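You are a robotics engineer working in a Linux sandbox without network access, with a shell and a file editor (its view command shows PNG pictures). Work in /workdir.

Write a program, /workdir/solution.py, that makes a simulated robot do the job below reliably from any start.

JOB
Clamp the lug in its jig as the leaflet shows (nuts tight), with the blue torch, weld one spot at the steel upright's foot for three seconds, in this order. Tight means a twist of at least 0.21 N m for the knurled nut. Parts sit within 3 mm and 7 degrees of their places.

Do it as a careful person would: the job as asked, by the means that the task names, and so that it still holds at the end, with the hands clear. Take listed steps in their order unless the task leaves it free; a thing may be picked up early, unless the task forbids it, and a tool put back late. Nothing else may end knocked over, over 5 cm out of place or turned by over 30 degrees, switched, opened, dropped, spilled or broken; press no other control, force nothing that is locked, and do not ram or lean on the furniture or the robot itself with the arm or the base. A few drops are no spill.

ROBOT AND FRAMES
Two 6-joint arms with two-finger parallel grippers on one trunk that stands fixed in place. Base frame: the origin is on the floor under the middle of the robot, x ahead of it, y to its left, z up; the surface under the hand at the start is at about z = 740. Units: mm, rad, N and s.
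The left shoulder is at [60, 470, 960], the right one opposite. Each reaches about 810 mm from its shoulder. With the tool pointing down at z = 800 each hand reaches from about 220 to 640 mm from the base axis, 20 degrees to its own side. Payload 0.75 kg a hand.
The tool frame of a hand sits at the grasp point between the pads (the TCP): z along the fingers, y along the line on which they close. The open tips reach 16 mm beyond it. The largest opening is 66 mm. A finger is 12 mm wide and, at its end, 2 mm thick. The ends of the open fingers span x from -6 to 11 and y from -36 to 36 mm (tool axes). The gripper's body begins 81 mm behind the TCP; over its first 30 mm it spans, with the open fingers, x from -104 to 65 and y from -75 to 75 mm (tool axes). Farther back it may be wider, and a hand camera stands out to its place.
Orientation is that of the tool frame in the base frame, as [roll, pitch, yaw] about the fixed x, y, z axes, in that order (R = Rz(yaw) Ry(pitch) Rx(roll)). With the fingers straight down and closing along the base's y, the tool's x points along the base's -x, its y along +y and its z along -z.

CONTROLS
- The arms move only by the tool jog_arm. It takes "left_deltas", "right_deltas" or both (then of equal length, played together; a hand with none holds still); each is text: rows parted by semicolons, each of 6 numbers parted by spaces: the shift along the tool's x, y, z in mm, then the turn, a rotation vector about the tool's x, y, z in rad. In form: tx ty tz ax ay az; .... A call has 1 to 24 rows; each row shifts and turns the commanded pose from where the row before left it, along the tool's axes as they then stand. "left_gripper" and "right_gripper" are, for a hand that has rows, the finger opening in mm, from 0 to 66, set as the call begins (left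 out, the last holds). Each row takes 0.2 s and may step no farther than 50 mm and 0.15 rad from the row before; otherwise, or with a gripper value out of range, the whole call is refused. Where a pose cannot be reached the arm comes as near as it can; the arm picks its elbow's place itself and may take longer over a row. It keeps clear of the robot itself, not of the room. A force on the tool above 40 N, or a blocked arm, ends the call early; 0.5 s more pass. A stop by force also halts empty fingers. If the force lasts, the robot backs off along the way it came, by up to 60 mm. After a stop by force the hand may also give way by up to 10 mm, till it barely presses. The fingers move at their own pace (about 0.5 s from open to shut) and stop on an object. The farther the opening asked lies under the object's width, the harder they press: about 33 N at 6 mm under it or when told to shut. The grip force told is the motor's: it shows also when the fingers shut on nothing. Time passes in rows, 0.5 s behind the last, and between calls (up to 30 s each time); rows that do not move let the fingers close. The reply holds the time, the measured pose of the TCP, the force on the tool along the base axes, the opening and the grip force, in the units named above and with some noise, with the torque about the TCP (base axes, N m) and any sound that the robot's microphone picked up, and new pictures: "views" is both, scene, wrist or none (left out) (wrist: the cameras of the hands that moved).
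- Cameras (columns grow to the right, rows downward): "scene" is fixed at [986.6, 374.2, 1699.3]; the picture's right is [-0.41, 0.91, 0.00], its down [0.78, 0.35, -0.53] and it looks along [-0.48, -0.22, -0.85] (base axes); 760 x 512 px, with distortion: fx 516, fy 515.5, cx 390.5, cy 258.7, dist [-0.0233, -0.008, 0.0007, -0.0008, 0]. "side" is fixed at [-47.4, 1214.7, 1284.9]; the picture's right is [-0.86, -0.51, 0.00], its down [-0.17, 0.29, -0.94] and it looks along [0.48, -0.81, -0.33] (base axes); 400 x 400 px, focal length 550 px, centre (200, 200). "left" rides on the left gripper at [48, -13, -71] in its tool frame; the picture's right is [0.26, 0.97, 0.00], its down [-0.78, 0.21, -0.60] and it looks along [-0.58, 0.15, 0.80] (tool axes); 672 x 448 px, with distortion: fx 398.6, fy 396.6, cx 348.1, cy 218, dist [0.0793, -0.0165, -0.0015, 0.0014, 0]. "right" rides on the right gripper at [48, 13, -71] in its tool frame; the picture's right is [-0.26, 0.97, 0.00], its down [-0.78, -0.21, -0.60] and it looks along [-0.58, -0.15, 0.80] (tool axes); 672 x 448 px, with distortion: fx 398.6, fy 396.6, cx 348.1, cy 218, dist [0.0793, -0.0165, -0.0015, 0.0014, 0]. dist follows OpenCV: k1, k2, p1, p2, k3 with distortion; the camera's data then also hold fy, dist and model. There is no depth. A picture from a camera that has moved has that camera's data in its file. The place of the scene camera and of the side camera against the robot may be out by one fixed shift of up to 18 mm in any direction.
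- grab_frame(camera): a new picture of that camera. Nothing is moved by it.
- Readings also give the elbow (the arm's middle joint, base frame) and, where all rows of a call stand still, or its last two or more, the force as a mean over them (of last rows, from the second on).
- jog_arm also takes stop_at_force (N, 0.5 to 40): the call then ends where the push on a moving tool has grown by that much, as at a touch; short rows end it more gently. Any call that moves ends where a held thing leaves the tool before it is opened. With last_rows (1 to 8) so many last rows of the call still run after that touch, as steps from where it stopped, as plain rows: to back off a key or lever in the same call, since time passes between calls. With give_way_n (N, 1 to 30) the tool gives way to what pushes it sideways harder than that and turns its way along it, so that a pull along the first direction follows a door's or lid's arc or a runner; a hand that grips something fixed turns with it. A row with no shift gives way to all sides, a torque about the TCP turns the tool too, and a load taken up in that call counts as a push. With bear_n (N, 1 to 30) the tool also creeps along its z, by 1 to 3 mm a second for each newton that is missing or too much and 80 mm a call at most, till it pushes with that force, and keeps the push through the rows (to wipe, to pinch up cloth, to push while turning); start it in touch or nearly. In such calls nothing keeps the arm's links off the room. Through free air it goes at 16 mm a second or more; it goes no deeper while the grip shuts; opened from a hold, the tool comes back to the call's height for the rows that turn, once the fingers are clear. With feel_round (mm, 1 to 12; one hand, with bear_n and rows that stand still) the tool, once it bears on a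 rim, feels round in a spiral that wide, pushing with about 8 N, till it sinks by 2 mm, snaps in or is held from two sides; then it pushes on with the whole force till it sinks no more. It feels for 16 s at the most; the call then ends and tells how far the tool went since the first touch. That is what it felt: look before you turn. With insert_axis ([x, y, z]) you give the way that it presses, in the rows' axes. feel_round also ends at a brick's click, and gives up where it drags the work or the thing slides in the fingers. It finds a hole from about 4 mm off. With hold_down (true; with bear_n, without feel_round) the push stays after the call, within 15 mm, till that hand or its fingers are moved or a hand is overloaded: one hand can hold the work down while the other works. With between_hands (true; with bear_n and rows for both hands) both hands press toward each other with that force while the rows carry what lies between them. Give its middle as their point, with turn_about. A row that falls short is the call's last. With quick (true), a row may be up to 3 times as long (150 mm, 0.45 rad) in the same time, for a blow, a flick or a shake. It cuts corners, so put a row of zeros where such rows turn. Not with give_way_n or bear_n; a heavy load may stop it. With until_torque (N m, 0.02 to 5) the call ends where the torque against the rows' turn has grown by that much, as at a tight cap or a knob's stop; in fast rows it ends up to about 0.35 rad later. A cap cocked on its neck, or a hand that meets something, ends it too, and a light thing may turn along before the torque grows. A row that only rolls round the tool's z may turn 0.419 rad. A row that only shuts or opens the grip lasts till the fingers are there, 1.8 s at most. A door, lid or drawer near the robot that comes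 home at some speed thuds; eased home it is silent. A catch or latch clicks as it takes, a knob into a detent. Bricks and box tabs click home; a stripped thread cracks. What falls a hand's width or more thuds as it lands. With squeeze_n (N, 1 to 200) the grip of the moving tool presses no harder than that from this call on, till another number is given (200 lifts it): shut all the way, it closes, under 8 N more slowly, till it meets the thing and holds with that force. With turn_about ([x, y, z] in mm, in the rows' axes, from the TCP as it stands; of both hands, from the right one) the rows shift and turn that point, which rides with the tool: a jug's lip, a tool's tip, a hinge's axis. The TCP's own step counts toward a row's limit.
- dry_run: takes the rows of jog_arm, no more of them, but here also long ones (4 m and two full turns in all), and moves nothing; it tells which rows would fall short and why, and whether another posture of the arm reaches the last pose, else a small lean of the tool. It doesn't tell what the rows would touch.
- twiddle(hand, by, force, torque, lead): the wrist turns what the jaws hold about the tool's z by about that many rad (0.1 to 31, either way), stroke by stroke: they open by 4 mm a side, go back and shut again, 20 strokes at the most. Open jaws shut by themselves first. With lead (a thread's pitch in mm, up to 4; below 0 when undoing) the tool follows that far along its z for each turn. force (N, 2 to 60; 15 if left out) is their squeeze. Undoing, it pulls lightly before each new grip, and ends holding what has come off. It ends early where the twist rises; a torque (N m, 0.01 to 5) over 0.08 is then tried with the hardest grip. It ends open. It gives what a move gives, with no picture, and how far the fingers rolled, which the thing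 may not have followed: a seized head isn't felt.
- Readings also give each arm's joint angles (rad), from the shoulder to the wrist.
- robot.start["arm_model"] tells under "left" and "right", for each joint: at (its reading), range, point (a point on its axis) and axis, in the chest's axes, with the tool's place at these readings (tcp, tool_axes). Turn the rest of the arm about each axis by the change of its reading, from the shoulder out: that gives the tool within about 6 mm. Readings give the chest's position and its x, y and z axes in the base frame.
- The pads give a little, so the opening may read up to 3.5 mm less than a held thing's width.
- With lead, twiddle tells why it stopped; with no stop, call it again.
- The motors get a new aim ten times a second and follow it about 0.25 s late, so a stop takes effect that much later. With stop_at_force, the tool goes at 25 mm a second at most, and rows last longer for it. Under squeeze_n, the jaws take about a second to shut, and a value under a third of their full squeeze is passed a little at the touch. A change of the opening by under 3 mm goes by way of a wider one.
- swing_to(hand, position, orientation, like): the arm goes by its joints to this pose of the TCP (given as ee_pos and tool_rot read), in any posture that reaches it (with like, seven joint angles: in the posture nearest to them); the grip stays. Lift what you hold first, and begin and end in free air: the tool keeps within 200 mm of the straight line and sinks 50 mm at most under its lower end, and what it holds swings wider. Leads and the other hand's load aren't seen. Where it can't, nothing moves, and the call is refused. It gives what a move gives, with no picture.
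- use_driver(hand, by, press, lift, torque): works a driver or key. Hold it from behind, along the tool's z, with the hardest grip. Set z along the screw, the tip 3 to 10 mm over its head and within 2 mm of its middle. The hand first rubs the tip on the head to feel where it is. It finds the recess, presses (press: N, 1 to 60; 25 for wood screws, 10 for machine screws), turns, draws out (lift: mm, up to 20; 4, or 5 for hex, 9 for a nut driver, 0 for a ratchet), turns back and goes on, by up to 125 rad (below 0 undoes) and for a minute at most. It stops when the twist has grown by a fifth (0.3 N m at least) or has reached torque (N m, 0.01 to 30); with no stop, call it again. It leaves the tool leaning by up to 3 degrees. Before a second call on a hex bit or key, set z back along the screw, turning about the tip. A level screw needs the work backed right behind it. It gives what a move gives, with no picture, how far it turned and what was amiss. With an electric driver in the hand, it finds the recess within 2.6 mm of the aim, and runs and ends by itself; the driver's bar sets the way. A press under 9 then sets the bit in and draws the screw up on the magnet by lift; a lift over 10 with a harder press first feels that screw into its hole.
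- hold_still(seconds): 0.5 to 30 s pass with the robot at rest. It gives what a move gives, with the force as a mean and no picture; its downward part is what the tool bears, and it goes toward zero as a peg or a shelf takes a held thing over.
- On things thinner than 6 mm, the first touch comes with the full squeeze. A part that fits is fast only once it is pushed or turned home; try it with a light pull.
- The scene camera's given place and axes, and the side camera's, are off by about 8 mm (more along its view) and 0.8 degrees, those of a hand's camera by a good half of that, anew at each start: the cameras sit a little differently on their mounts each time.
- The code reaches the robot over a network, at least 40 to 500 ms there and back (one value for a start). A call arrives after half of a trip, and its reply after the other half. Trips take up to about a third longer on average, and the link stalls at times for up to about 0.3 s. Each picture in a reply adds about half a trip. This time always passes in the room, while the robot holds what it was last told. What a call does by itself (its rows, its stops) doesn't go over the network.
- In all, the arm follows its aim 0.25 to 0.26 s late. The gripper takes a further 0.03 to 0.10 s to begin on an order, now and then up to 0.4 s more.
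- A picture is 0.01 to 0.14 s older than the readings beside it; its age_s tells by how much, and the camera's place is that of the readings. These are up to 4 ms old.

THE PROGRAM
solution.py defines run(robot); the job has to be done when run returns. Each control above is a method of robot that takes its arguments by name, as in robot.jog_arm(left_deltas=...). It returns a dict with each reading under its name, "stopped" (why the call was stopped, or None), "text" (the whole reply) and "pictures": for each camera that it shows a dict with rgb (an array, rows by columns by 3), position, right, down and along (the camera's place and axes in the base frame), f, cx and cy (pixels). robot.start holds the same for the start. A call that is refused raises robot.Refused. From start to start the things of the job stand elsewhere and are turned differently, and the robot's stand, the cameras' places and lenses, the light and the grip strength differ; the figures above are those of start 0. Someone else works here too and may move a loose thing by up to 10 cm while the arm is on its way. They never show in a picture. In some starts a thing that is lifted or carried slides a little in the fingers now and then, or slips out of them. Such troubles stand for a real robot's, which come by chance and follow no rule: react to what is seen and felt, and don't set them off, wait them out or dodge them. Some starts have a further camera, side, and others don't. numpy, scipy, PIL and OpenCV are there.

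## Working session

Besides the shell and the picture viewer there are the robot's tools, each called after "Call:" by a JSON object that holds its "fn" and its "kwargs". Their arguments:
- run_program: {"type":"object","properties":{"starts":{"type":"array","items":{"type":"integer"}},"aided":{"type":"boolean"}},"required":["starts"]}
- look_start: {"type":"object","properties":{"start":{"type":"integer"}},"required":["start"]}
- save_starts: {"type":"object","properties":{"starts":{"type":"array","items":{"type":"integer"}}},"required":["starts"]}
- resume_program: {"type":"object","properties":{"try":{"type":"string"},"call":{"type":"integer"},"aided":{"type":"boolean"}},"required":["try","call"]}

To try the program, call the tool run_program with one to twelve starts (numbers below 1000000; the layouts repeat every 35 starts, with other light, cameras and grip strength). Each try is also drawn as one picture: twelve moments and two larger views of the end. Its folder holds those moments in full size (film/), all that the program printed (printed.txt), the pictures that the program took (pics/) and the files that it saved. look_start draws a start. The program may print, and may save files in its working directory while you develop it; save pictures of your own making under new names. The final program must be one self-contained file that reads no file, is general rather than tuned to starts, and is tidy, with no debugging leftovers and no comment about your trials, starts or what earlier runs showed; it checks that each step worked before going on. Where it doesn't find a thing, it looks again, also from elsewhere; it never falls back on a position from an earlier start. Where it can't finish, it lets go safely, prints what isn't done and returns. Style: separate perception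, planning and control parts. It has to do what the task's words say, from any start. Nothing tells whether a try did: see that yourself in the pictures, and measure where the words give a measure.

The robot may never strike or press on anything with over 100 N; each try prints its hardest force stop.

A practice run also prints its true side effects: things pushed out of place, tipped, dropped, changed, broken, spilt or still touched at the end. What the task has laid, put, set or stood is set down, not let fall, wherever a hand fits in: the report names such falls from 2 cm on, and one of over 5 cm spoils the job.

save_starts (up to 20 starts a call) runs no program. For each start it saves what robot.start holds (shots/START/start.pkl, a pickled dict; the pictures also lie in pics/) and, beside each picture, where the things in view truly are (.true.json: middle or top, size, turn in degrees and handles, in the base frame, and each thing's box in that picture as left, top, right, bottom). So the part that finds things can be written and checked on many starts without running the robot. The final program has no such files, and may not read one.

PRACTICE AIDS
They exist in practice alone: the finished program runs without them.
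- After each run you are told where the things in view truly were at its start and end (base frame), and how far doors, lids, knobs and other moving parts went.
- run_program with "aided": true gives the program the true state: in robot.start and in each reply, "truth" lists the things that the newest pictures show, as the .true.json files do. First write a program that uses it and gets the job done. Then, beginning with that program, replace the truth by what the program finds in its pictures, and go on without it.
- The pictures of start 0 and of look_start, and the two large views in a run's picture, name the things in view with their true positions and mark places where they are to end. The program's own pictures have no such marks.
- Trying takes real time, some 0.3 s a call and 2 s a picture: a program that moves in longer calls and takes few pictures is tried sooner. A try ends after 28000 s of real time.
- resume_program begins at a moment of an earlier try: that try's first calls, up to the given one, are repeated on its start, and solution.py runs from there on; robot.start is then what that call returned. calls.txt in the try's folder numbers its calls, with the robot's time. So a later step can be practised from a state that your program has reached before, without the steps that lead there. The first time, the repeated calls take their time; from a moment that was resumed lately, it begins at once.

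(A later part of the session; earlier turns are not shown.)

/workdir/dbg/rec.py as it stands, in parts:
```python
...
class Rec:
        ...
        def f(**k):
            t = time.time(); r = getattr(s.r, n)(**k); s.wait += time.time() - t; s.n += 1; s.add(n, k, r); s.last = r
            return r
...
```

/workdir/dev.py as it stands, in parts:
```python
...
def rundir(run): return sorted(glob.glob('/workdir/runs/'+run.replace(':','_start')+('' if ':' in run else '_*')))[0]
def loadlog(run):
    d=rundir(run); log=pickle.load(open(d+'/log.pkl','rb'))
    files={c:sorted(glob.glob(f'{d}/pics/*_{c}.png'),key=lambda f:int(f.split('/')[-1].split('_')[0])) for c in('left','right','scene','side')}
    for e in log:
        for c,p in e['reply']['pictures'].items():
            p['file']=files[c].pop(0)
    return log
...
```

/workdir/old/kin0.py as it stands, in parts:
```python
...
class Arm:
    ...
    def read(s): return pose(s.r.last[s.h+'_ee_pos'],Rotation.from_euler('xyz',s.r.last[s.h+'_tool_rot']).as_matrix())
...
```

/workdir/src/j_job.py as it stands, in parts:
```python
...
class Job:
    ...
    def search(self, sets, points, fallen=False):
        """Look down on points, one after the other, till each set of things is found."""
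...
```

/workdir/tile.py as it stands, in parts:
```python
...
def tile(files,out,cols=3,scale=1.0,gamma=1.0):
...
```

Call:
{"fn": "run_program", "kwargs": {"starts": [16,32,4,21,10,0,2,3,14,15], "aided": true}}

```text
start 16: the program ran to its end; ended at 2553 s after 1278 calls; force stops 0; side effects: none; picture: runs/030_start16/film.png
truly, at the start (base frame, mm): slotted plate middle [473.0, 332.0, 764.0], turned -84.0 degrees; steel upright middle [560.0, 402.0, 785.0], turned 6.0 degrees; gusset middle [568.0, 343.0, 771.0], turned -84.0 degrees; strap clamp middle [415.0, 59.0, 746.0], turned 67.0 degrees; gusset middle [575.0, 283.0, 771.0], turned -84.0 degrees; strap clamp middle [595.0, 38.0, 746.0], turned -170.0 degrees; knurled nut middle [371.0, -264.0, 749.0], turned -76.0 degrees; knurled nut middle [369.0, -411.0, 749.0], turned -38.0 degrees; blue torch middle [465.0, -360.0, 796.0], turned -90.0 degrees; blue torch trigger middle [465.0, -360.0, 835.0], slid to -0.0 (shut 0.0, open 5.0); slotted board middle [522.0, 337.0, 750.0], turned -84.0 degrees
truly, at the end (base frame, mm): slotted plate middle [445.0, -80.0, 764.0], turned 0.0 degrees; steel upright middle [445.0, -86.0, 796.0], turned -180.0 degrees; gusset middle [470.0, -67.0, 782.0], turned 1.0 degrees; strap clamp middle [522.0, -80.0, 774.0], turned 1.0 degrees; gusset middle [420.0, -68.0, 782.0], turned 0.0 degrees; strap clamp middle [368.0, -80.0, 774.0], turned 180.0 degrees; knurled nut middle [372.0, -80.0, 789.0], turned 22.0 degrees; knurled nut middle [518.0, -80.0, 789.0], turned 13.0 degrees; blue torch middle [465.0, -362.0, 796.0], turned -90.0 degrees; blue torch trigger middle [465.0, -361.0, 835.0], slid to -0.0 (shut 0.0, open 5.0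); slotted board middle [522.0, 339.0, 750.0], turned -83.0 degrees; blue torch hose middle [616.0, -512.0, 756.0]
truly, parts that move: blue torch trigger slides from 0 (shut) to 5 (open) mm: -0 at the start, -0 to 5.1 on the way, -0 at the end; tack welder switch turns from 0 (shut) to 90 (open) degrees: 90 at the start, 90 to 90 on the way, 90 at the end
1 0.2 90.16] slip [-0.06 0.03 -0.02 -0.13 0.05 0.01] TRUE [  19. -282.   56.] -90.0 1
1268       SINK [-1.04 0.21 0.88 -0.35 0.1 0.32] pressed 0.4 0 q1 0.618
1273 locate torch [ 18.59 -280.85 76.77 -0.37 -0.22 89.8 ] moved [-0.92 -1.28 -0.03 0.01 -0.09 -0.04] 0.85 299 0.85 299 TRUE [  20. -282.   56.] -90.0 0
== checkpoint step12 call 1273 t=2375
ALL DONE
calls 1278 pics 439 wait 2046 total 2380

start 32: the program ran to its end; ended at 2880 s after 1546 calls; force stops 0; side effects: none; picture: runs/030_start32/film.png
truly, at the start (base frame, mm): slotted plate middle [520.0, 359.0, 764.0], turned -102.0 degrees; steel upright middle [626.0, 398.0, 785.0], turned -12.0 degrees; gusset middle [614.0, 339.0, 771.0], turned -102.0 degrees; strap clamp middle [497.0, 135.0, 746.0], turned -152.0 degrees; gusset middle [601.0, 280.0, 771.0], turned -102.0 degrees; strap clamp middle [685.0, 120.0, 746.0], turned 25.0 degrees; knurled nut middle [470.0, -370.0, 749.0], turned 11.0 degrees; knurled nut middle [403.0, -493.0, 749.0], turned 144.0 degrees; blue torch middle [565.0, -261.0, 796.0], turned -90.0 degrees; blue torch trigger middle [565.0, -260.0, 835.0], slid to -0.0 (shut 0.0, open 5.0)
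truly, at the end (base frame, mm): slotted plate middle [545.0, 20.0, 764.0], turned 0.0 degrees; steel upright middle [545.0, 14.0, 796.0], turned 0.0 degrees; gusset middle [570.0, 33.0, 782.0], turned 0.0 degrees; strap clamp middle [622.0, 20.0, 774.0], turned 3.0 degrees; gusset middle [520.0, 33.0, 782.0], turned 1.0 degrees; strap clamp middle [468.0, 20.0, 774.0], turned -179.0 degrees; knurled nut middle [618.0, 20.0, 789.0], turned 82.0 degrees; knurled nut middle [472.0, 20.0, 789.0], turned -132.0 degrees; blue torch middle [566.0, -259.0, 796.0], turned -90.0 degrees; blue torch trigger middle [566.0, -258.0, 835.0], slid to -0.0 (shut 0.0, open 5.0); slotted board middle [569.0, 348.0, 750.0], turned -102.0 degrees
truly, parts that move: blue torch trigger slides from 0 (shut) to 5 (open) mm: -0 at the start, -0 to 5.1 on the way, -0 at the end; tack welder switch turns from 0 (shut) to 90 (open) degrees: 90 at the start, 90 to 90 on the way, 90 at the end
5 0.08 0.25 89.96] slip [-0.01 -0. 0.01 -0. 0.02 0.01] TRUE [  20. -279.   58.] -90.0 1
1534       SINK [ 0.45 0.52 2.05 -0.71 0.04 -0.15] pressed 0.0 0 q1 0.938
1539 locate torch [ 19.94 -279.47 76.48 0.67 -0.32 89.78] moved [ 1.27 1.46 0.59 0.03 0.05 -0.34] 0.81 201 0.81 201 TRUE [  21. -279.   56.] -90.0 0
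== checkpoint step12 call 1539 t=2582
ALL DONE
calls 1546 pics 454 wait 2256 total 2592

start 4: the program ran to its end; ended at 984 s after 449 calls; force stops 1, the hardest at 40 N; side effects: none; picture: runs/030_start4/film.png
truly, at the start (base frame, mm): slotted plate middle [442.0, 354.0, 764.0], turned -78.0 degrees; steel upright middle [523.0, 433.0, 785.0], turned 12.0 degrees; gusset middle [536.0, 374.0, 771.0], turned -78.0 degrees; strap clamp middle [565.0, 139.0, 746.0], turned -129.0 degrees; gusset middle [549.0, 316.0, 771.0], turned -78.0 degrees; strap clamp middle [651.0, 71.0, 746.0], turned -133.0 degrees; knurled nut middle [346.0, -262.0, 749.0], turned -117.0 degrees; knurled nut middle [421.0, -440.0, 749.0], turned 150.0 degrees; blue torch middle [515.0, -310.0, 796.0], turned -90.0 degrees; blue torch trigger middle [515.0, -310.0, 835.0], slid to -0.0 (shut 0.0, open 5.0); slotted board middle [491.0, 365.0, 750.0], turned -78.0 degrees
truly, at the end (base frame, mm): slotted plate middle [495.0, -30.0, 764.0], turned 0.0 degrees; steel upright middle [521.0, 434.0, 785.0], turned 12.0 degrees; gusset middle [534.0, 375.0, 771.0], turned -78.0 degrees; strap clamp middle [572.0, -30.0, 774.0], turned 0.0 degrees; gusset middle [547.0, 316.0, 771.0], turned -78.0 degrees; strap clamp middle [418.0, -30.0, 774.0], turned -180.0 degrees; knurled nut middle [568.0, -30.0, 789.0], turned -55.0 degrees; knurled nut middle [421.0, -440.0, 749.0], turned 150.0 degrees; blue torch middle [514.0, -311.0, 796.0], turned -89.0 degrees; blue torch trigger middle [514.0, -310.0, 835.0], slid to -0.0 (shut 0.0, open 5.0); slotted board middle [490.0, 365.0, 750.0], turned -78.0 degrees; leaflet middle [858.0, 175.0, 873.0],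 turned -83.0 degrees; blue torch hose middle [671.0, -460.0, 756.0]
truly, parts that move: blue torch trigger slides from 0 (shut) to 5 (open) mm: -0 at the start, -0 to -0 on the way, -0 at the end; tack welder switch turns from 0 (shut) to 90 (open) degrees: 90 at the start, 90 to 90 on the way, 90 at the end
.wait += time.time() - t; s.n += 1; s.add(n, k, r); s.last = r
                         ~~~~~~~~~~~~~~~^^^^^
           ~~~~~~~~~~~~^^
Refused: row 1 steps farther than a row can; nothing moved
calls 448 pics 151 wait 792 total 914

start 21: the program ran to its end; ended at 174 s after 102 calls; force stops 0; side effects: none; picture: runs/030_start21/film.png
truly, at the start (base frame, mm): slotted plate middle [352.0, 358.0, 764.0], turned -103.0 degrees; steel upright middle [458.0, 395.0, 785.0], turned -13.0 degrees; gusset middle [445.0, 336.0, 771.0], turned -103.0 degrees; strap clamp middle [498.0, 180.0, 746.0], turned 38.0 degrees; gusset middle [431.0, 278.0, 771.0], turned -103.0 degrees; strap clamp middle [651.0, 129.0, 746.0], turned -80.0 degrees; knurled nut middle [284.0, -279.0, 749.0], turned 171.0 degrees; knurled nut middle [438.0, -459.0, 749.0], turned -109.0 degrees; blue torch middle [465.0, -261.0, 796.0], turned -90.0 degrees; blue torch trigger middle [465.0, -260.0, 835.0], slid to -0.0 (shut 0.0, open 5.0); slotted board middle [400.0, 347.0, 750.0], turned -103.0 degrees
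truly, at the end (base frame, mm): slotted plate middle [352.0, 358.0, 764.0], turned -103.0 degrees; steel upright middle [458.0, 395.0, 785.0], turned -13.0 degrees; gusset middle [445.0, 336.0, 771.0], turned -103.0 degrees; strap clamp middle [498.0, 180.0, 746.0], turned 38.0 degrees; gusset middle [431.0, 278.0, 771.0], turned -103.0 degrees; strap clamp middle [651.0, 129.0, 746.0], turned -80.0 degrees; knurled nut middle [284.0, -279.0, 749.0], turned 171.0 degrees; knurled nut middle [438.0, -459.0, 749.0], turned -109.0 degrees; blue torch middle [465.0, -261.0, 796.0], turned -90.0 degrees; blue torch hose middle [619.0, -411.0, 756.0]; blue torch trigger middle [465.0, -260.0, 835.0], slid to -0.0 (shut 0.0, open 5.0); slotted board middle [400.0, 347.0, 750.0], turned -103.0 degrees; tack welder switch middle [819.0, -400.0, 851.0], turned to 90.0 degrees (shut 0.0, open 90.0)
truly, parts that move: blue torch trigger slides from 0 (shut) to 5 (open) mm: -0 at the start, -0 to -0 on the way, -0 at the end; tack welder switch turns from 0 (shut) to 90 (open) degrees: 90 at the start, 90 to 90 on the way, 90 at the end
',job)
    ~~~~~~~~~~^^
  File "solution.py", line 1778, in survey
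    self.search([new_set(kind) for kind in kinds], sweep(side))
    ~~~~~~~~~~~^^^^^^^^^^^^^^^^^^^^^^^^^^^^^^^^^^^^^^^^^^^^^^^^
  File "solution.py", line 1772, in search
    raise Trouble("not found: " + ", ".join(members[0].kind.name for members in sets))
<run_path>.Trouble: not found: clamp
calls 102 pics 51 wait 133 total 168

start 10: the program ran to its end; ended at 2187 s after 1082 calls; force stops 0; side effects: none; picture: runs/030_start10/film.png
truly, at the start (base frame, mm): slotted plate middle [511.0, 381.0, 764.0], turned -117.0 degrees; steel upright middle [623.0, 391.0, 785.0], turned -27.0 degrees; gusset middle [597.0, 337.0, 771.0], turned -117.0 degrees; strap clamp middle [490.0, 146.0, 746.0], turned -47.0 degrees; gusset middle [569.0, 284.0, 771.0], turned -117.0 degrees; strap clamp middle [656.0, 155.0, 746.0], turned 14.0 degrees; knurled nut middle [343.0, -355.0, 749.0], turned 151.0 degrees; knurled nut middle [357.0, -493.0, 749.0], turned -8.0 degrees; blue torch middle [515.0, -311.0, 796.0], turned -90.0 degrees; blue torch trigger middle [515.0, -310.0, 835.0], slid to -0.0 (shut 0.0, open 5.0); slotted board middle [556.0, 359.0, 750.0], turned -117.0 degrees
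truly, at the end (base frame, mm): slotted plate middle [495.0, -30.0, 764.0], turned 0.0 degrees; steel upright middle [496.0, -36.0, 796.0], turned 0.0 degrees; gusset middle [520.0, -17.0, 782.0], turned 0.0 degrees; strap clamp middle [572.0, -31.0, 774.0], turned 2.0 degrees; gusset middle [470.0, -17.0, 782.0], turned 0.0 degrees; strap clamp middle [418.0, -30.0, 774.0], turned -180.0 degrees; knurled nut middle [568.0, -30.0, 789.0], turned -103.0 degrees; knurled nut middle [422.0, -30.0, 789.0], turned 108.0 degrees; blue torch middle [515.0, -313.0, 796.0], turned -90.0 degrees; blue torch trigger middle [515.0, -312.0, 835.0], slid to -0.0 (shut 0.0, open 5.0); slotted board middle [555.0, 358.0, 750.0], turned -117.0 degrees; blue torch hose middle [664.0, -465.0, 756.0]
truly, parts that move: blue torch trigger slides from 0 (shut) to 5 (open) mm: -0 at the start, -0 to 5.1 on the way, -0 at the end; tack welder switch turns from 0 (shut) to 90 (open) degrees: 90 at the start, 90 to 90 on the way, 90 at the end
 -0.59 90.03] slip [-0.04 -0.05 0.38 -0.38 -0.1 -0.24] TRUE [  20. -283.   57.] -90.0 0
1072       SINK [ 0.18 -0.4 0.52 -0.6 -0.94 -0.05] pressed 0.0 0 q1 0.810
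1077 locate torch [ 20.13 -280.88 76.32 0.67 -0.35 89.74] moved [ 0.43 0.31 0.34 0.07 0.04 -0.34] 0.90 165 0.90 165 TRUE [  20. -283.   56.] -90.0 0
== checkpoint step12 call 1077 t=2031
ALL DONE
calls 1082 pics 348 wait 1780 total 2038

start 0: the program ran to its end; ended at 1786 s after 1012 calls; force stops 0; side effects: none; picture: runs/030_start0/film.png
truly, at the start (base frame, mm): slotted plate middle [460.0, 435.0, 764.0], turned -123.0 degrees; steel upright middle [572.0, 434.0, 785.0], turned -33.0 degrees; gusset middle [540.0, 383.0, 771.0], turned -123.0 degrees; strap clamp middle [386.0, 138.0, 746.0], turned -137.0 degrees; gusset middle [508.0, 333.0, 771.0], turned -123.0 degrees; strap clamp middle [567.0, 190.0, 746.0], turned 117.0 degrees; knurled nut middle [424.0, -169.0, 749.0], turned -5.0 degrees; knurled nut middle [399.0, -455.0, 749.0], turned -101.0 degrees; blue torch middle [515.0, -261.0, 796.0], turned -90.0 degrees; slotted board middle [502.0, 408.0, 750.0], turned -123.0 degrees; blue torch trigger middle [515.0, -260.0, 835.0], slid to -0.0 (shut 0.0, open 5.0)
truly, at the end (base frame, mm): slotted plate middle [495.0, 20.0, 764.0], turned 0.0 degrees; steel upright middle [495.0, 14.0, 796.0], turned 0.0 degrees; gusset middle [470.0, 32.0, 782.0], turned 0.0 degrees; strap clamp middle [572.0, 20.0, 774.0], turned 3.0 degrees; gusset middle [520.0, 32.0, 782.0], turned 0.0 degrees; strap clamp middle [418.0, 20.0, 774.0], turned 179.0 degrees; knurled nut middle [422.0, 20.0, 789.0], turned 79.0 degrees; knurled nut middle [568.0, 20.0, 789.0], turned -38.0 degrees; blue torch middle [516.0, -264.0, 796.0], turned -90.0 degrees; slotted board middle [503.0, 408.0, 750.0], turned -123.0 degrees; blue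 torch trigger middle [516.0, -263.0, 835.0], slid to -0.0 (shut 0.0, open 5.0); blue torch hose middle [671.0, -410.0, 756.0]
truly, parts that move: blue torch trigger slides from 0 (shut) to 5 (open) mm: -0 at the start, -0 to 5.1 on the way, -0 at the end; tack welder switch turns from 0 (shut) to 90 (open) degrees: 90 at the start, 90 to 90 on the way, 90 at the end
21 -0.29 89.78] slip [-0.05 -0.02 -0. 0.13 0.06 0. ] TRUE [  20. -285.   56.] -90.0 0
1003       SINK [ 0.4 -2.21 0.41 -0.6 -0.55 0.07] pressed 0.0 0 q1 0.774
1008 locate torch [ 19.64 -284.18 76.31 -0.4 -0.3 89.67] moved [ 1.24 -3.11 -0.17 -0.07 -0.04 -0.04] 0.90 227 0.90 227 TRUE [  21. -284.   56.] -90.0 0
== checkpoint step12 call 1008 t=1696
ALL DONE
calls 1012 pics 297 wait 1489 total 1701

start 2: the program ran to its end; ended at 2400 s after 1165 calls; force stops 0; side effects: none; picture: runs/030_start2/film.png
truly, at the start (base frame, mm): slotted plate middle [530.0, 316.0, 764.0], turned -82.0 degrees; steel upright middle [615.0, 389.0, 785.0], turned 8.0 degrees; gusset middle [624.0, 329.0, 771.0], turned -82.0 degrees; strap clamp middle [574.0, 165.0, 746.0], turned -158.0 degrees; gusset middle [633.0, 270.0, 771.0], turned -82.0 degrees; strap clamp middle [489.0, 80.0, 746.0], turned 160.0 degrees; knurled nut middle [344.0, -206.0, 749.0], turned 81.0 degrees; knurled nut middle [298.0, -400.0, 749.0], turned 177.0 degrees; blue torch middle [465.0, -361.0, 796.0], turned -90.0 degrees; blue torch trigger middle [465.0, -360.0, 835.0], slid to -0.0 (shut 0.0, open 5.0)
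truly, at the end (base frame, mm): slotted plate middle [445.0, -80.0, 764.0], turned 0.0 degrees; steel upright middle [445.0, -86.0, 796.0], turned 0.0 degrees; gusset middle [420.0, -67.0, 782.0], turned 0.0 degrees; strap clamp middle [368.0, -80.0, 774.0], turned -179.0 degrees; gusset middle [471.0, -67.0, 782.0], turned 0.0 degrees; strap clamp middle [522.0, -80.0, 774.0], turned 0.0 degrees; knurled nut middle [518.0, -80.0, 789.0], turned -178.0 degrees; knurled nut middle [372.0, -80.0, 789.0], turned 56.0 degrees; blue torch middle [464.0, -364.0, 796.0], turned -90.0 degrees; blue torch trigger middle [464.0, -363.0, 835.0], slid to -0.0 (shut 0.0, open 5.0); blue torch hose middle [617.0, -512.0, 756.0]; slotted board middle [586.0, 318.0, 750.0], turned -80.0 degrees
truly, parts that move: blue torch trigger slides from 0 (shut) to 5 (open) mm: -0 at the start, -0 to 5 on the way, -0 at the end; tack welder switch turns from 0 (shut) to 90 (open) degrees: 90 at the start, 90 to 90 on the way, 90 at the end
.11 90.05] slip [-0.12 -0.01 0.11 -0.21 -0.04 -0.03] TRUE [  20. -284.   58.] -90.0 1
1155       SINK [-0.39 -1.89 2. -0.31 0.11 0.18] pressed 0.0 0 q1 0.601
1160 locate torch [ 19.39 -283.94 76.51 -0.57 -0.32 89.84] moved [-0.21 -2.45 -0.7 -0.09 -0.21 -0.03] 0.88 237 0.88 237 TRUE [  19. -284.   56.] -90.0 0
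== checkpoint step12 call 1160 t=2138
ALL DONE
calls 1165 pics 333 wait 1866 total 2144

start 3: the program ran to its end; ended at 2205 s after 1167 calls; force stops 0; side effects: none; picture: runs/030_start3/film.png
truly, at the start (base frame, mm): slotted plate middle [493.0, 375.0, 764.0], turned -82.0 degrees; steel upright middle [579.0, 447.0, 785.0], turned 8.0 degrees; gusset middle [588.0, 388.0, 771.0], turned -82.0 degrees; strap clamp middle [416.0, 175.0, 746.0], turned -29.0 degrees; gusset middle [596.0, 328.0, 771.0], turned -82.0 degrees; strap clamp middle [586.0, 111.0, 746.0], turned -24.0 degrees; knurled nut middle [351.0, -180.0, 749.0], turned 107.0 degrees; knurled nut middle [356.0, -412.0, 749.0], turned 103.0 degrees; blue torch middle [515.0, -311.0, 796.0], turned -90.0 degrees; blue torch trigger middle [515.0, -310.0, 835.0], slid to -0.0 (shut 0.0, open 5.0); slotted board middle [542.0, 382.0, 750.0], turned -82.0 degrees
truly, at the end (base frame, mm): slotted plate middle [495.0, -30.0, 764.0], turned 0.0 degrees; steel upright middle [495.0, -36.0, 796.0], turned 180.0 degrees; gusset middle [470.0, -17.0, 782.0], turned 0.0 degrees; strap clamp middle [572.0, -31.0, 774.0], turned 3.0 degrees; gusset middle [520.0, -18.0, 782.0], turned 0.0 degrees; strap clamp middle [418.0, -30.0, 774.0], turned -180.0 degrees; knurled nut middle [422.0, -30.0, 789.0], turned -90.0 degrees; knurled nut middle [568.0, -30.0, 789.0], turned -176.0 degrees; blue torch middle [516.0, -309.0, 796.0], turned -90.0 degrees; blue torch trigger middle [516.0, -308.0, 835.0], slid to -0.0 (shut 0.0, open 5.0); slotted board middle [543.0, 381.0, 750.0], turned -82.0 degrees; blue torch hose middle [665.0, -463.0, 756.0]
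truly, parts that move: blue torch trigger slides from 0 (shut) to 5 (open) mm: -0 at the start, -0 to 5 on the way, -0 at the end; tack welder switch turns from 0 (shut) to 90 (open) degrees: 90 at the start, 90 to 90 on the way, 90 at the end
 -0.04 89.9 ] slip [ 0.03 0.06 -0.04 -0.26 -0.11 -0.13] TRUE [  19. -280.   58.] -90.0 1
1154       SINK [-0.34 0.44 2.55 -0.32 -0.35 -0.01] pressed 0.0 0 q1 0.756
1159 locate torch [ 21.13 -279.8 76.41 -0.1  0.08 89.98] moved [ 0.75 0.67 2.16 -0.02 0.1 0.07] 0.80 216 0.80 216 TRUE [  21. -279.   56.] -90.0 0
== checkpoint step12 call 1159 t=1985
ALL DONE
calls 1167 pics 325 wait 1704 total 1993

start 14: the program ran to its end; ended at 2073 s after 1120 calls; force stops 0; side effects: none; picture: runs/030_start14/film.png
truly, at the start (base frame, mm): slotted plate middle [446.0, 432.0, 764.0], turned -109.0 degrees; steel upright middle [555.0, 457.0, 785.0], turned -19.0 degrees; gusset middle [536.0, 401.0, 771.0], turned -109.0 degrees; strap clamp middle [463.0, 240.0, 746.0], turned -41.0 degrees; gusset middle [517.0, 344.0, 771.0], turned -109.0 degrees; strap clamp middle [492.0, 136.0, 746.0], turned 154.0 degrees; knurled nut middle [450.0, -121.0, 749.0], turned -2.0 degrees; knurled nut middle [453.0, -272.0, 749.0], turned 162.0 degrees; blue torch middle [565.0, -261.0, 796.0], turned -90.0 degrees; slotted board middle [493.0, 416.0, 750.0], turned -109.0 degrees; blue torch trigger middle [565.0, -260.0, 835.0], slid to -0.0 (shut 0.0, open 5.0)
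truly, at the end (base frame, mm): slotted plate middle [545.0, 20.0, 764.0], turned 180.0 degrees; steel upright middle [545.0, 14.0, 796.0], turned 0.0 degrees; gusset middle [520.0, 33.0, 782.0], turned 1.0 degrees; strap clamp middle [622.0, 20.0, 774.0], turned 3.0 degrees; gusset middle [570.0, 33.0, 782.0], turned 0.0 degrees; strap clamp middle [468.0, 20.0, 774.0], turned -180.0 degrees; knurled nut middle [618.0, 20.0, 789.0], turned -47.0 degrees; knurled nut middle [472.0, 20.0, 789.0], turned -158.0 degrees; blue torch middle [566.0, -260.0, 796.0], turned -90.0 degrees; slotted board middle [491.0, 417.0, 750.0], turned -109.0 degrees; blue torch trigger middle [566.0, -259.0, 835.0], slid to -0.0 (shut 0.0, open 5.0)
truly, parts that move: blue torch trigger slides from 0 (shut) to 5 (open) mm: -0 at the start, -0 to 5 on the way, -0 at the end; tack welder switch turns from 0 (shut) to 90 (open) degrees: 90 at the start, 90 to 90 on the way, 90 at the end
3 0.31 89.68] slip [-0.03 0.01 -0.02 -0.02 -0.05 -0.01] TRUE [  20. -281.   57.] -90.0 1
1111       SINK [-0.39 -0.38 0.88 -0.73 -0.43 0.08] pressed 0.0 0 q1 0.882
1116 locate torch [ 21.03 -280.04 78.32 0.03 0.19 89.41] moved [ 0.05 0.56 0.7 0.02 0.16 -0.19] 0.83 188 0.83 188 TRUE [  21. -280.   56.] -90.0 0
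== checkpoint step12 call 1116 t=1884
ALL DONE
calls 1120 pics 262 wait 1677 total 1889

start 15: the program ran to its end; ended at 1935 s after 1008 calls; force stops 0; side effects: none; picture: runs/030_start15/film.png
truly, at the start (base frame, mm): slotted plate middle [487.0, 386.0, 764.0], turned -128.0 degrees; steel upright middle [598.0, 375.0, 785.0], turned -38.0 degrees; gusset middle [562.0, 327.0, 771.0], turned -128.0 degrees; strap clamp middle [442.0, 100.0, 746.0], turned 16.0 degrees; gusset middle [526.0, 280.0, 771.0], turned -128.0 degrees; strap clamp middle [393.0, 178.0, 746.0], turned 152.0 degrees; knurled nut middle [324.0, -182.0, 749.0], turned 122.0 degrees; knurled nut middle [298.0, -504.0, 749.0], turned 61.0 degrees; blue torch middle [465.0, -310.0, 796.0], turned -90.0 degrees; blue torch trigger middle [465.0, -310.0, 835.0], slid to -0.0 (shut 0.0, open 5.0); slotted board middle [526.0, 355.0, 750.0], turned -128.0 degrees
truly, at the end (base frame, mm): slotted plate middle [445.0, -30.0, 764.0], turned 0.0 degrees; steel upright middle [445.0, -36.0, 796.0], turned 0.0 degrees; gusset middle [420.0, -17.0, 782.0], turned 0.0 degrees; strap clamp middle [522.0, -30.0, 774.0], turned 2.0 degrees; gusset middle [471.0, -17.0, 782.0], turned 1.0 degrees; strap clamp middle [368.0, -30.0, 774.0], turned 177.0 degrees; knurled nut middle [372.0, -30.0, 789.0], turned -29.0 degrees; knurled nut middle [518.0, -30.0, 789.0], turned -121.0 degrees; blue torch middle [464.0, -312.0, 796.0], turned -90.0 degrees; blue torch trigger middle [464.0, -312.0, 835.0], slid to -0.0 (shut 0.0, open 5.0); slotted board middle [526.0, 354.0, 750.0], turned -128.0 degrees; blue torch hose middle [617.0, -462.0, 756.0]
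truly, parts that move: blue torch trigger slides from 0 (shut) to 5 (open) mm: -0 at the start, -0 to 5.1 on the way, -0 at the end; tack welder switch turns from 0 (shut) to 90 (open) degrees: 90 at the start, 90 to 90 on the way, 90 at the end
.31 -0.16 89.77] slip [ 0.01 0.01 0. -0.04 0. -0. ] TRUE [  20. -282.   57.] -90.0 1
998       SINK [-0.07 -0.55 1.04 -0.1 -0.15 -0.16] pressed 0.5 0 q1 0.634
1003 locate torch [ 18.68 -282.54 76.  -0.11 -0.24 89.71] moved [-0.88 -1.33 -0.27 0.08 -0.08 -0.22] 0.86 215 0.86 215 TRUE [  19. -282.   56.] -90.0 0
== checkpoint step12 call 1003 t=1836
ALL DONE
calls 1008 pics 314 wait 1615 total 1843
```

```bash
cd /workdir; cat > dg <<'EOF'
#!/bin/bash
# dg RUN [pattern]
for d in runs/$1_start*; do echo "--- $d"; grep -E "${2:-TROUBLE|STOP|HEARD thud|Refused|Error}" $d/printed.txt | sed 's/  */ /g' | cut -c1-${W:-150}; done
EOF
chmod +x dg; ./dg 030 "TROUBLE|STOP|HEARD thud|Refused|Error|pivot|glow|trigger|held [0-9]|WELD [0-9]"; for s in 16 32 10 0 2 3 14 15; do grep nozzle runs/030_start$s/printed.txt | tail -1; done
```

```text
--- runs/030_start0
933 WELD 0.27 [75. 10. 15.] [-0.03 0.61 -0.8 ] head 0 lean 15 camz -0.3
951 pivot [-1.52 -0.06 0.87 -0.61 0.04 0.01]
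953 pivot [-0.2 -0.05 0.02 -0.49 -0.03 -0.01]
980 trigger 1.400000000000091 35.0 click
981 held 3.400000000000091
987 glow 35.0 42.0
The trigger was held down at the corner, but no glowing bead was seen.
--- runs/030_start10
991 WELD 0.56 [55. 10. 5.] [ 0.28 0.51 -0.82] head 0 lean 30 camz 0.5
1008 pivot [-1.51 0.16 0.29 0.37 0.27 0.03]
1010 pivot [-0.01 0.03 -0.03 0.34 -0.06 -0.03]
1045 trigger 1.400000000000091 36.7 click
1046 held 3.199999999999818
1052 glow 53.0 55.0
The trigger was held down at the corner, but no glowing bead was seen.
--- runs/030_start14
60 HEARD thud
60 STOP left stopped in row 22 (left hand): the held thing left the tool; the commanded pose is now the measured one []
61 TROUBLE the plate slipped out of the fingers
1042 WELD 0.47 [60. 10. 10.] [ 0.18 0.56 -0.81] head 0 lean 15 camz 0.3
1058 pivot [-0.49 0.26 0.13 1.07 -0.1 0.04]
1060 pivot [ 0.04 0.02 -0.06 0.06 -0.12 0.04]
1088 trigger 1.199999999999818 35.6 click
1089 held 3.199999999999818
1095 glow 55.0 53.0
The trigger was held down at the corner, but no glowing bead was seen.
--- runs/030_start15
923 WELD 0.36 [70. 15. 15.] [ 0. 0.54 -0.84] head 0 lean 15 camz -0.3
939 pivot [ 0.23 -0.14 -0.12 -0.47 -0.28 -0.09]
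941 pivot [-0.02 0.01 0.06 -0.05 -0.04 0.01]
971 trigger 1.2999999999999545 35.0 click
972 held 3.400000000000091
978 glow 57.0 63.0
The trigger was held down at the corner, but no glowing bead was seen.
--- runs/030_start16
46 STOP left stopped in row 9 (left hand): the held thing left the tool; the commanded pose is now the measured one []
47 TROUBLE the plate slipped out of the fingers
127 STOP right stopped in row 6 (right hand): the held thing left the tool; the commanded pose is now the measured one []
128 TROUBLE the plate slipped out of the fingers
968 TROUBLE the gusset does not go down onto its place
1191 WELD 0.82 [60. 15. 20.] [ 0.05 0.56 -0.82] head -0 lean 0 camz -0.0
1209 pivot [-1.41 0.07 0.49 -0.74 -1.03 0.35]
1211 pivot [ 0.09 -0.04 -0.03 -0.14 0.01 -0.02]
1241 trigger 1.800000000000182 34.3 click
1242 held 3.200000000000273
1248 glow 60.0 58.0
The trigger was held down at the corner, but no glowing bead was seen.
--- runs/030_start2
67 TROUBLE the plate has slid too far in the fingers
146 STOP right stopped in row 8 (right hand): the held thing left the tool; the commanded pose is now the measured one []
147 TROUBLE the plate slipped out of the fingers
586 STOP right stopped in row 8 (right hand): the held thing left the tool; the commanded pose is now the measured one []
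587 TROUBLE the nut slipped out of the fingers
1084 WELD 0.8 [60. 10. 5.] [ 0.23 0.53 -0.82] head 0 lean 15 camz -0.3
1099 pivot [ 1.15 -0.07 -0.57 -0.38 0.29 -0.2 ]
1101 pivot [-0.8 0.01 0.27 -0.66 -0.22 0.06]
1131 trigger 1.8999999999996362 37.4 click
1132 held 3.199999999999818
1138 glow 51.0 52.0
The trigger was held down at the corner, but no glowing bead was seen.
--- runs/030_start21
--- runs/030_start3
249 STOP left stopped in row 7 (left hand): the held thing left the tool; the commanded pose is now the measured one []
250 TROUBLE the clamp slipped out of the fingers
271 TROUBLE no hand can bring the clamp to its seat
1076 WELD 0.58 [55. 10. 5.] [ 0.28 0.51 -0.82] head 0 lean 30 camz 0.5
1096 pivot [-1.6 -0.1 3.44 -0.05 -2.73 -0.16]
1098 pivot [-0.04 -0.01 0.02 0. -0. 0.01]
1130 trigger 1.199999999999818 36.8 click
1131 held 3.5
1137 glow 56.0 56.0
The trigger was held down at the corner, but no glowing bead was seen.
--- runs/030_start32
51 STOP left stopped in row 7 (left hand): the held thing left the tool; the commanded pose is now the measured one []
52 TROUBLE the plate slipped out of the fingers
136 TROUBLE the clamp has moved
364 TROUBLE the clamp does not go down onto its place
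483 TROUBLE the clamp has moved
1456 WELD 0.51 [60. 10. 5.] [ 0.23 0.53 -0.82] head 0 lean 30 camz 0.5
1477 pivot [ 0.42 0.06 0.96 -0.15 0.14 -0.05]
1479 pivot [ 0.01 -0. 0.02 -0.03 -0.03 0. ]
1508 trigger 1.2000000000002728 36.4 click
1509 held 3.400000000000091
1515 glow 57.0 51.0
The trigger was held down at the corner, but no glowing bead was seen.
--- runs/030_start4
277 STOP right stopped in row 20 (right hand): the force on the tool passed its limit at 40 N (the readings are from after the stop); the commanded po
278 TROUBLE the right arm was held up
Refused: row 1 steps farther than a row can; nothing moved
1238 nozzle [ 0.48 -9.51 13.54]
1505 nozzle [-2.43 -9.55 12.69]
1042 nozzle [-0.01 -6.47 13.29]
977 nozzle [ -0.57 -10.87 13.33]
1128 nozzle [-2.49 -6.52 12.96]
1127 nozzle [-3.27 -8.2 8.58]
1085 nozzle [-0.89 -8.67 11.41]
968 nozzle [ -4.94 -11.46 8.79]
```

```bash
cd /workdir; cat > tmp/nuts.py <<'EOF'
import re,glob,os
for d in sorted(glob.glob('/workdir/runs/%s_start*'%os.environ['R'])):
    print('---',d.split('/')[-1]); last=None; out=[]
    for l in open(d+'/printed.txt'):
        if 'STROKES' in l:
            if out: print(' '.join(out))
            out=[' '.join(l.split()[2:8])+':']; last=None
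        m=re.search(r'stroke (\d+) at (\S+) gap (\S+) twist \[(.*?)\] grip (\S+)(?: TRUE \[(.*?)\] (\S+))?',l)
        if m:
            y=float(m[7]) if m[7] else float('nan'); d_=0 if last is None else (last-y+90)%360-90; last=y; tw=[float(x) for x in m[4].split()]
            if len(out)==1: out.append('h'+m[2])
            if m[1]=='0': idle=tw
            elif m[1]=='8': out.append('%.0f'%d_)
            else: out.append('H%.0f(%.2f)'%(d_,max(a-b for a,b in zip(tw,idle)))); g=m[5]
    print(' '.join(out),'grip',g)
EOF
R=030 python3 - < tmp/nuts.py
```

```text
--- 030_start0
left 15 head 0 lean 35: h6.06 0 84 82 73 87 85 168 0 80 177 0 90 179 0 90 93 176 2 89 180 0 90 14 3 2 1 1 0 H4(0.30) H4(0.32) H2(0.30) H0(0.30)
left 26 head -36 lean 0: h4.25 0 150 150 149 151 149 151 149 151 150 150 149 70 H16(0.44) H1(0.45) H1(0.48) H0(0.42) grip 31.9
--- 030_start10
right 15 head 84 lean 41: h6.07 0 89 164 0 80 87 168 0 79 172 3 86 87 159 0 87 170 0 74 172 1 82 72 11 1 1 1 1 H8(0.37) H5(0.42) H1(0.39) H0(0.32)
right 26 head 120 lean 0: h5.34 0 150 150 150 149 149 142 140 151 149 150 150 16 1 1 H10(0.51) H4(0.47) H1(0.47) H1(0.47) grip 32.9
--- 030_start14
left 8 head -18 lean 45: h6.43 0 36 48 30 29 31 60 30 -1 31 29 30 30 31 30 29 61 -1 30 31 29 30 31 30 30 30 60 0 30 30 30 30 29 31 29 61 0 30 30 30 30 30 30 30 30 60 0 30 30 30 30 31 29 30 30 60 1 30 H18(0.08) H27(0.11) H25(0.26) H9(0.36) H4(0.33) H3(0.25) H0(0.26) H1(0.20) H1(0.18) H0(0.16) H3(0.19) H1(0.19) H0(0.18) H0(0.29) H1(0.27)
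left 24 head 24 lean 20: h6.79 0 268 0 -90 0 133 -86 0 -90 0 -90 -1 254 0 97 6 0 5 1 H9(0.31) H1(0.33) H0(0.33) H1(0.27) grip 27.6
--- 030_start15
right 20 head 102 lean 28: h5.93 0 109 224 5 234 4 118 240 3 237 1 238 6 120 234 0 71 2 0 1 2 H9(0.29) H9(0.27) H0(0.37) H1(0.32)
left 25 head -42 lean 0: h5.42 0 150 145 143 132 150 150 151 149 150 150 150 20 3 1 H3(0.25) H5(0.35) H2(0.33) H5(0.52) grip 33.1
--- 030_start16
right 24 head 108 lean 10: h5.34 0 -85 0 269 134 0 -90 0 269 1 269 1 269 1 97 2 H15(0.46) H4(0.34) H2(0.40) H0(0.47)
right 26 head 126 lean 0: h7.40 0 151 151 149 151 150 150 150 150 150 150 142 1 0 1 1 1 0 1 H3(0.45) H5(0.41) H1(0.38) H0(0.34) grip 33.1
--- 030_start2
right 25 head 114 lean 10: h6.04 0 144 142 134 146 141 139 144 144 142 134 144 141 9 1 1 1 H7(0.25) H8(0.39) H1(0.37) H1(0.40)
right 26 head 132 lean 0: h4.88 0 150 150 151 149 150 151 150 149 150 150 150 59 3 H2(0.31) H2(0.29) H1(0.30) H1(0.32) grip 26.8
--- 030_start21
 grip 26.8
--- 030_start3
right 17 head 90 lean 41: h6.40 0 84 179 0 89 180 1 90 91 178 0 92 179 0 90 180 0 91 178 0 90 50 2 0 1 1 H3(0.17) H4(0.41) H3(0.30) H2(0.24) H0(0.23)
right 26 head 126 lean 0: h5.12 0 143 150 150 150 150 150 150 150 150 149 150 15 2 H10(0.39) H1(0.40) H0(0.39) H1(0.36) grip 24.8
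--- 030_start32
left 8 head -18 lean 45: h5.95 0 35 28 30 31 30 30 60 0 30 30 30 30 30 31 29 31 60 0 29 31 30 30 29 32 29 60 0 29 30 30 31 31 29 30 30 60 0 31 29 30 30 30 30 30 30 60 0 30 30 30 30 30 30 31 H25(0.11) H20(0.06) H25(0.05) H25(0.08) H26(0.03) H20(0.06) H25(0.11) H24(0.26) H7(0.40) H5(0.34) H1(0.32)
left 23 head 18 lean 20: h6.46 0 262 0 257 0 132 240 0 241 0 119 260 1 249 1 70 0 1 1 H14(0.48) H4(0.44) H0(0.40) H1(0.36) grip 33.2
--- 030_start4
right 15 head 84 lean 35: h6.37 0 85 164 2 84 86 164 0 84 172 3 85 82 163 0 85 165 1 84 171 0 83 73 6 1 1 1 0 3 grip 33.2
```

```bash
cd /workdir; grep "stroke" runs/030_start2/printed.txt | tail -9 | cut -c1-150; ls runs/030_start0/pics | tail -22 | grep png | tr '\n' ' '; cat tile.py; ls runs/030_start0/film
```

```text
773 stroke 8 at 0.00 gap 28.8 twist [0.12] grip 7.5 TRUE [-73.   0.  49.] 124.0 0
780 stroke 8 at 0.00 gap 29.4 twist [0.23] grip 9.3 TRUE [-73.   0.  49.] 65.0 0
785 stroke 8 at 0.00 gap 26.9 twist [0.12] grip 5.7 TRUE [-73.   0.  49.] 62.0 0
797 stroke 0 at 0.00 gap 43.8 twist [0.02 0.06 0.02 0.03] grip 0.1 TRUE [-73.   0.  49.] 62.0 0
804 stroke 0 at 0.00 gap 43.8 twist [-0. 0.01 0.05 0.08] grip 0.1 TRUE [-73.   0.  49.] 62.0 0
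811 stroke 200 at 0.00 gap 28.5 twist [0.31 0.23 0.11 0.35] grip 27.1 TRUE [-73.   0.  49.] 60.0 0
819 stroke 200 at 0.00 gap 28.5 twist [0.29 0.28 0.16 0.36] grip 26.9 TRUE [-73.   0.  49.] 58.0 0
827 stroke 200 at 0.00 gap 28.5 twist [0.3 0.29 0.11 0.33] grip 26.9 TRUE [-73.   0.  49.] 57.0 0
835 stroke 200 at 0.00 gap 28.5 twist [0.32 0.21 0.17 0.24] grip 26.8 TRUE [-73.   0.  49.] 56.0 0
978_left.png 979_right.png 981_left.png 982_right.png 984_left.png 985_right.png 987_left.png 988_right.png 992_left.png 993_right.png 997_left.png import cv2,sys,numpy as np,glob
def tile(files,out,cols=3,scale=1.0,gamma=1.0):
    ims=[]
    for f in files:
        im=cv2.imread(f) if isinstance(f,str) else f.copy()
        if gamma!=1: im=(255*(im/255.)**gamma).astype(np.uint8)
        if ims or scale!=1:
            sz=(ims[0].shape[1],ims[0].shape[0]) if ims else (int(im.shape[1]*scale),int(im.shape[0]*scale))
            im=cv2.resize(im,sz,interpolation=cv2.INTER_AREA if sz[0]<im.shape[1] else cv2.INTER_CUBIC)
        if isinstance(f,str): cv2.putText(im,f.split('/')[-1][:-4],(5,im.shape[0]-8),0,0.6,(0,255,255),1)
        ims.append(im)
    while len(ims)%cols: ims.append(np.zeros_like(ims[0]))
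    cv2.imwrite(out,np.vstack([np.hstack(ims[i:i+cols]) for i in range(0,len(ims),cols)]))
if __name__=='__main__':
    d=sorted(glob.glob('runs/'+sys.argv[1].replace(':','_start')+('' if ':' in sys.argv[1] else '_*')))[0]; cols=int(sys.argv[2]); sc=float(sys.argv[3])
    fs=[]
    for n in sys.argv[4:]:
        g=sorted(glob.glob(f'{d}/pics/{n}*.png')) or sorted(glob.glob(f'{d}/{n}*.png')+glob.glob(f'{d}/{n}*.jpg'))
        fs.append(g[0])
    tile(fs,'tmp/a.png',cols,sc,1.0 if sys.argv[4][0]=="v" else 0.75)
00_0s.png
01_58s.png
02_111s.png
03_159s.png
04_253s.png
05_393s.png
06_618s.png
07_814s.png
08_1004s.png
09_1180s.png
10_1459s.png
11_1786s.png
```

View /workdir/runs/030_start0/film.png

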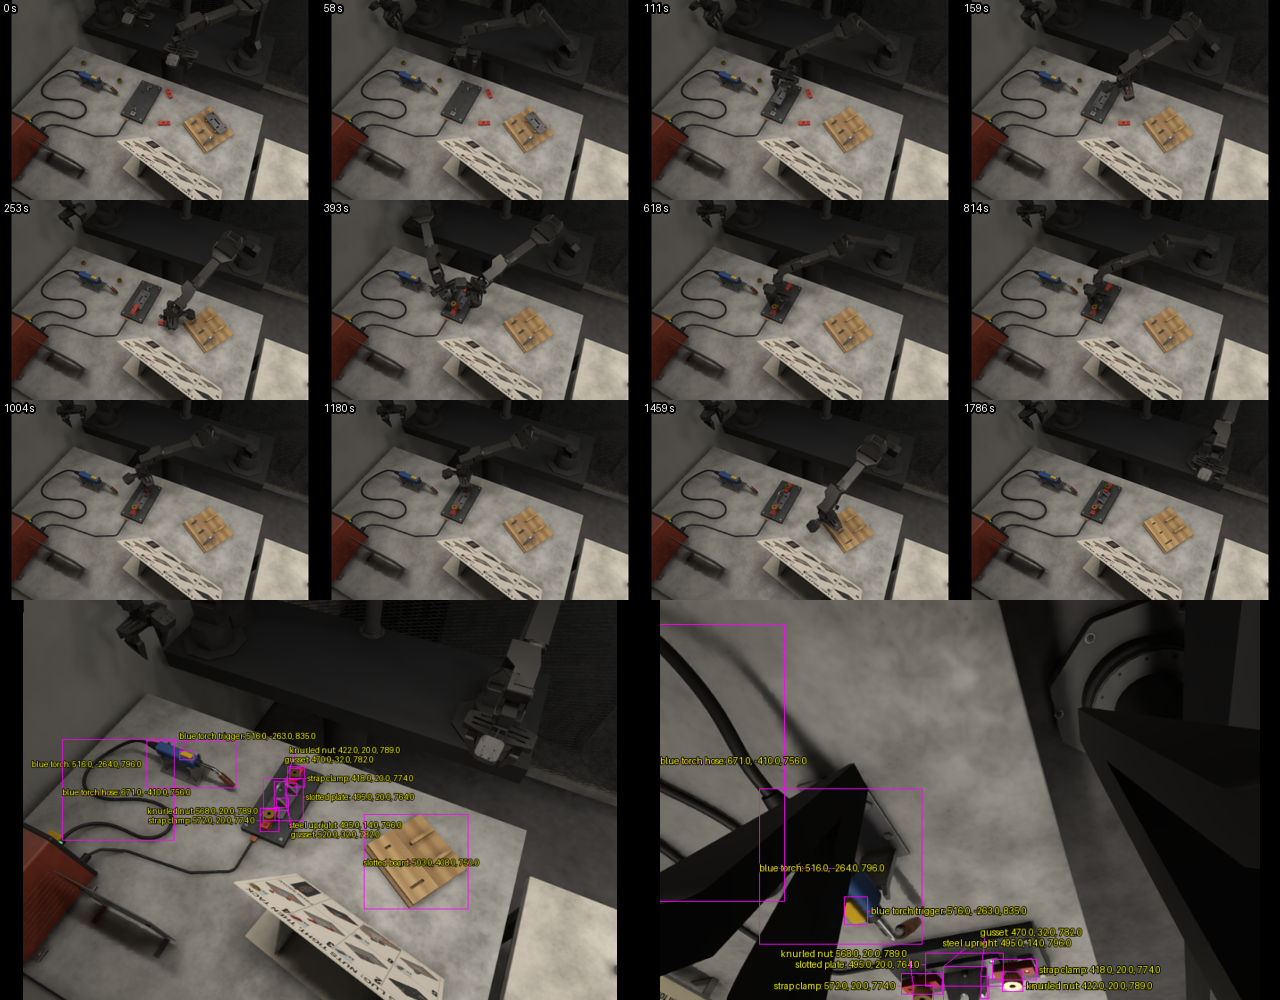

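```bash
cd /workdir; sed -n '/^97[5-9] /p;/^98[0-9] /p' runs/030_start0/calls.txt | cut -c1-90; cat > tmp/gl.py <<'EOF'
from al import *
ims=[]
for s in (0,10,14,15):
    log=loadlog('030:%d'%s); txt=open(rundir('030:%d'%s)+'/printed.txt').read()
    n=int([l for l in txt.split('\n') if ' glow ' in l][0].split()[0])
    g=[e for e in log if e['name']=='grab_frame' and e['n']<=n]
    L=[e for e in g if 'left' in e['reply']['pictures']]; R=[e for e in g if 'right' in e['reply']['pictures']]
    ims+=[e['reply']['pictures'][c]['file'] for e,c in ((L[-1],'left'),(R[-1],'right'))]
tile(ims,'tmp/a.png',2,0.8,0.75)
EOF
python3 - < tmp/gl.py
```

```text
975 1727.3 s jog_arm
976 1729.3 s jog_arm
977 1731.3 s jog_arm
978 1732.3 s jog_arm
979 1733.0 s jog_arm
980 1734.4 s jog_arm
981 1736.4 s jog_arm
982 1737.4 s jog_arm
983 1739.3 s jog_arm
984 1740.7 s jog_arm
985 1740.8 s grab_frame
986 1746.2 s jog_arm
987 1748.4 s jog_arm
988 1750.0 s jog_arm
989 1752.3 s jog_arm
```

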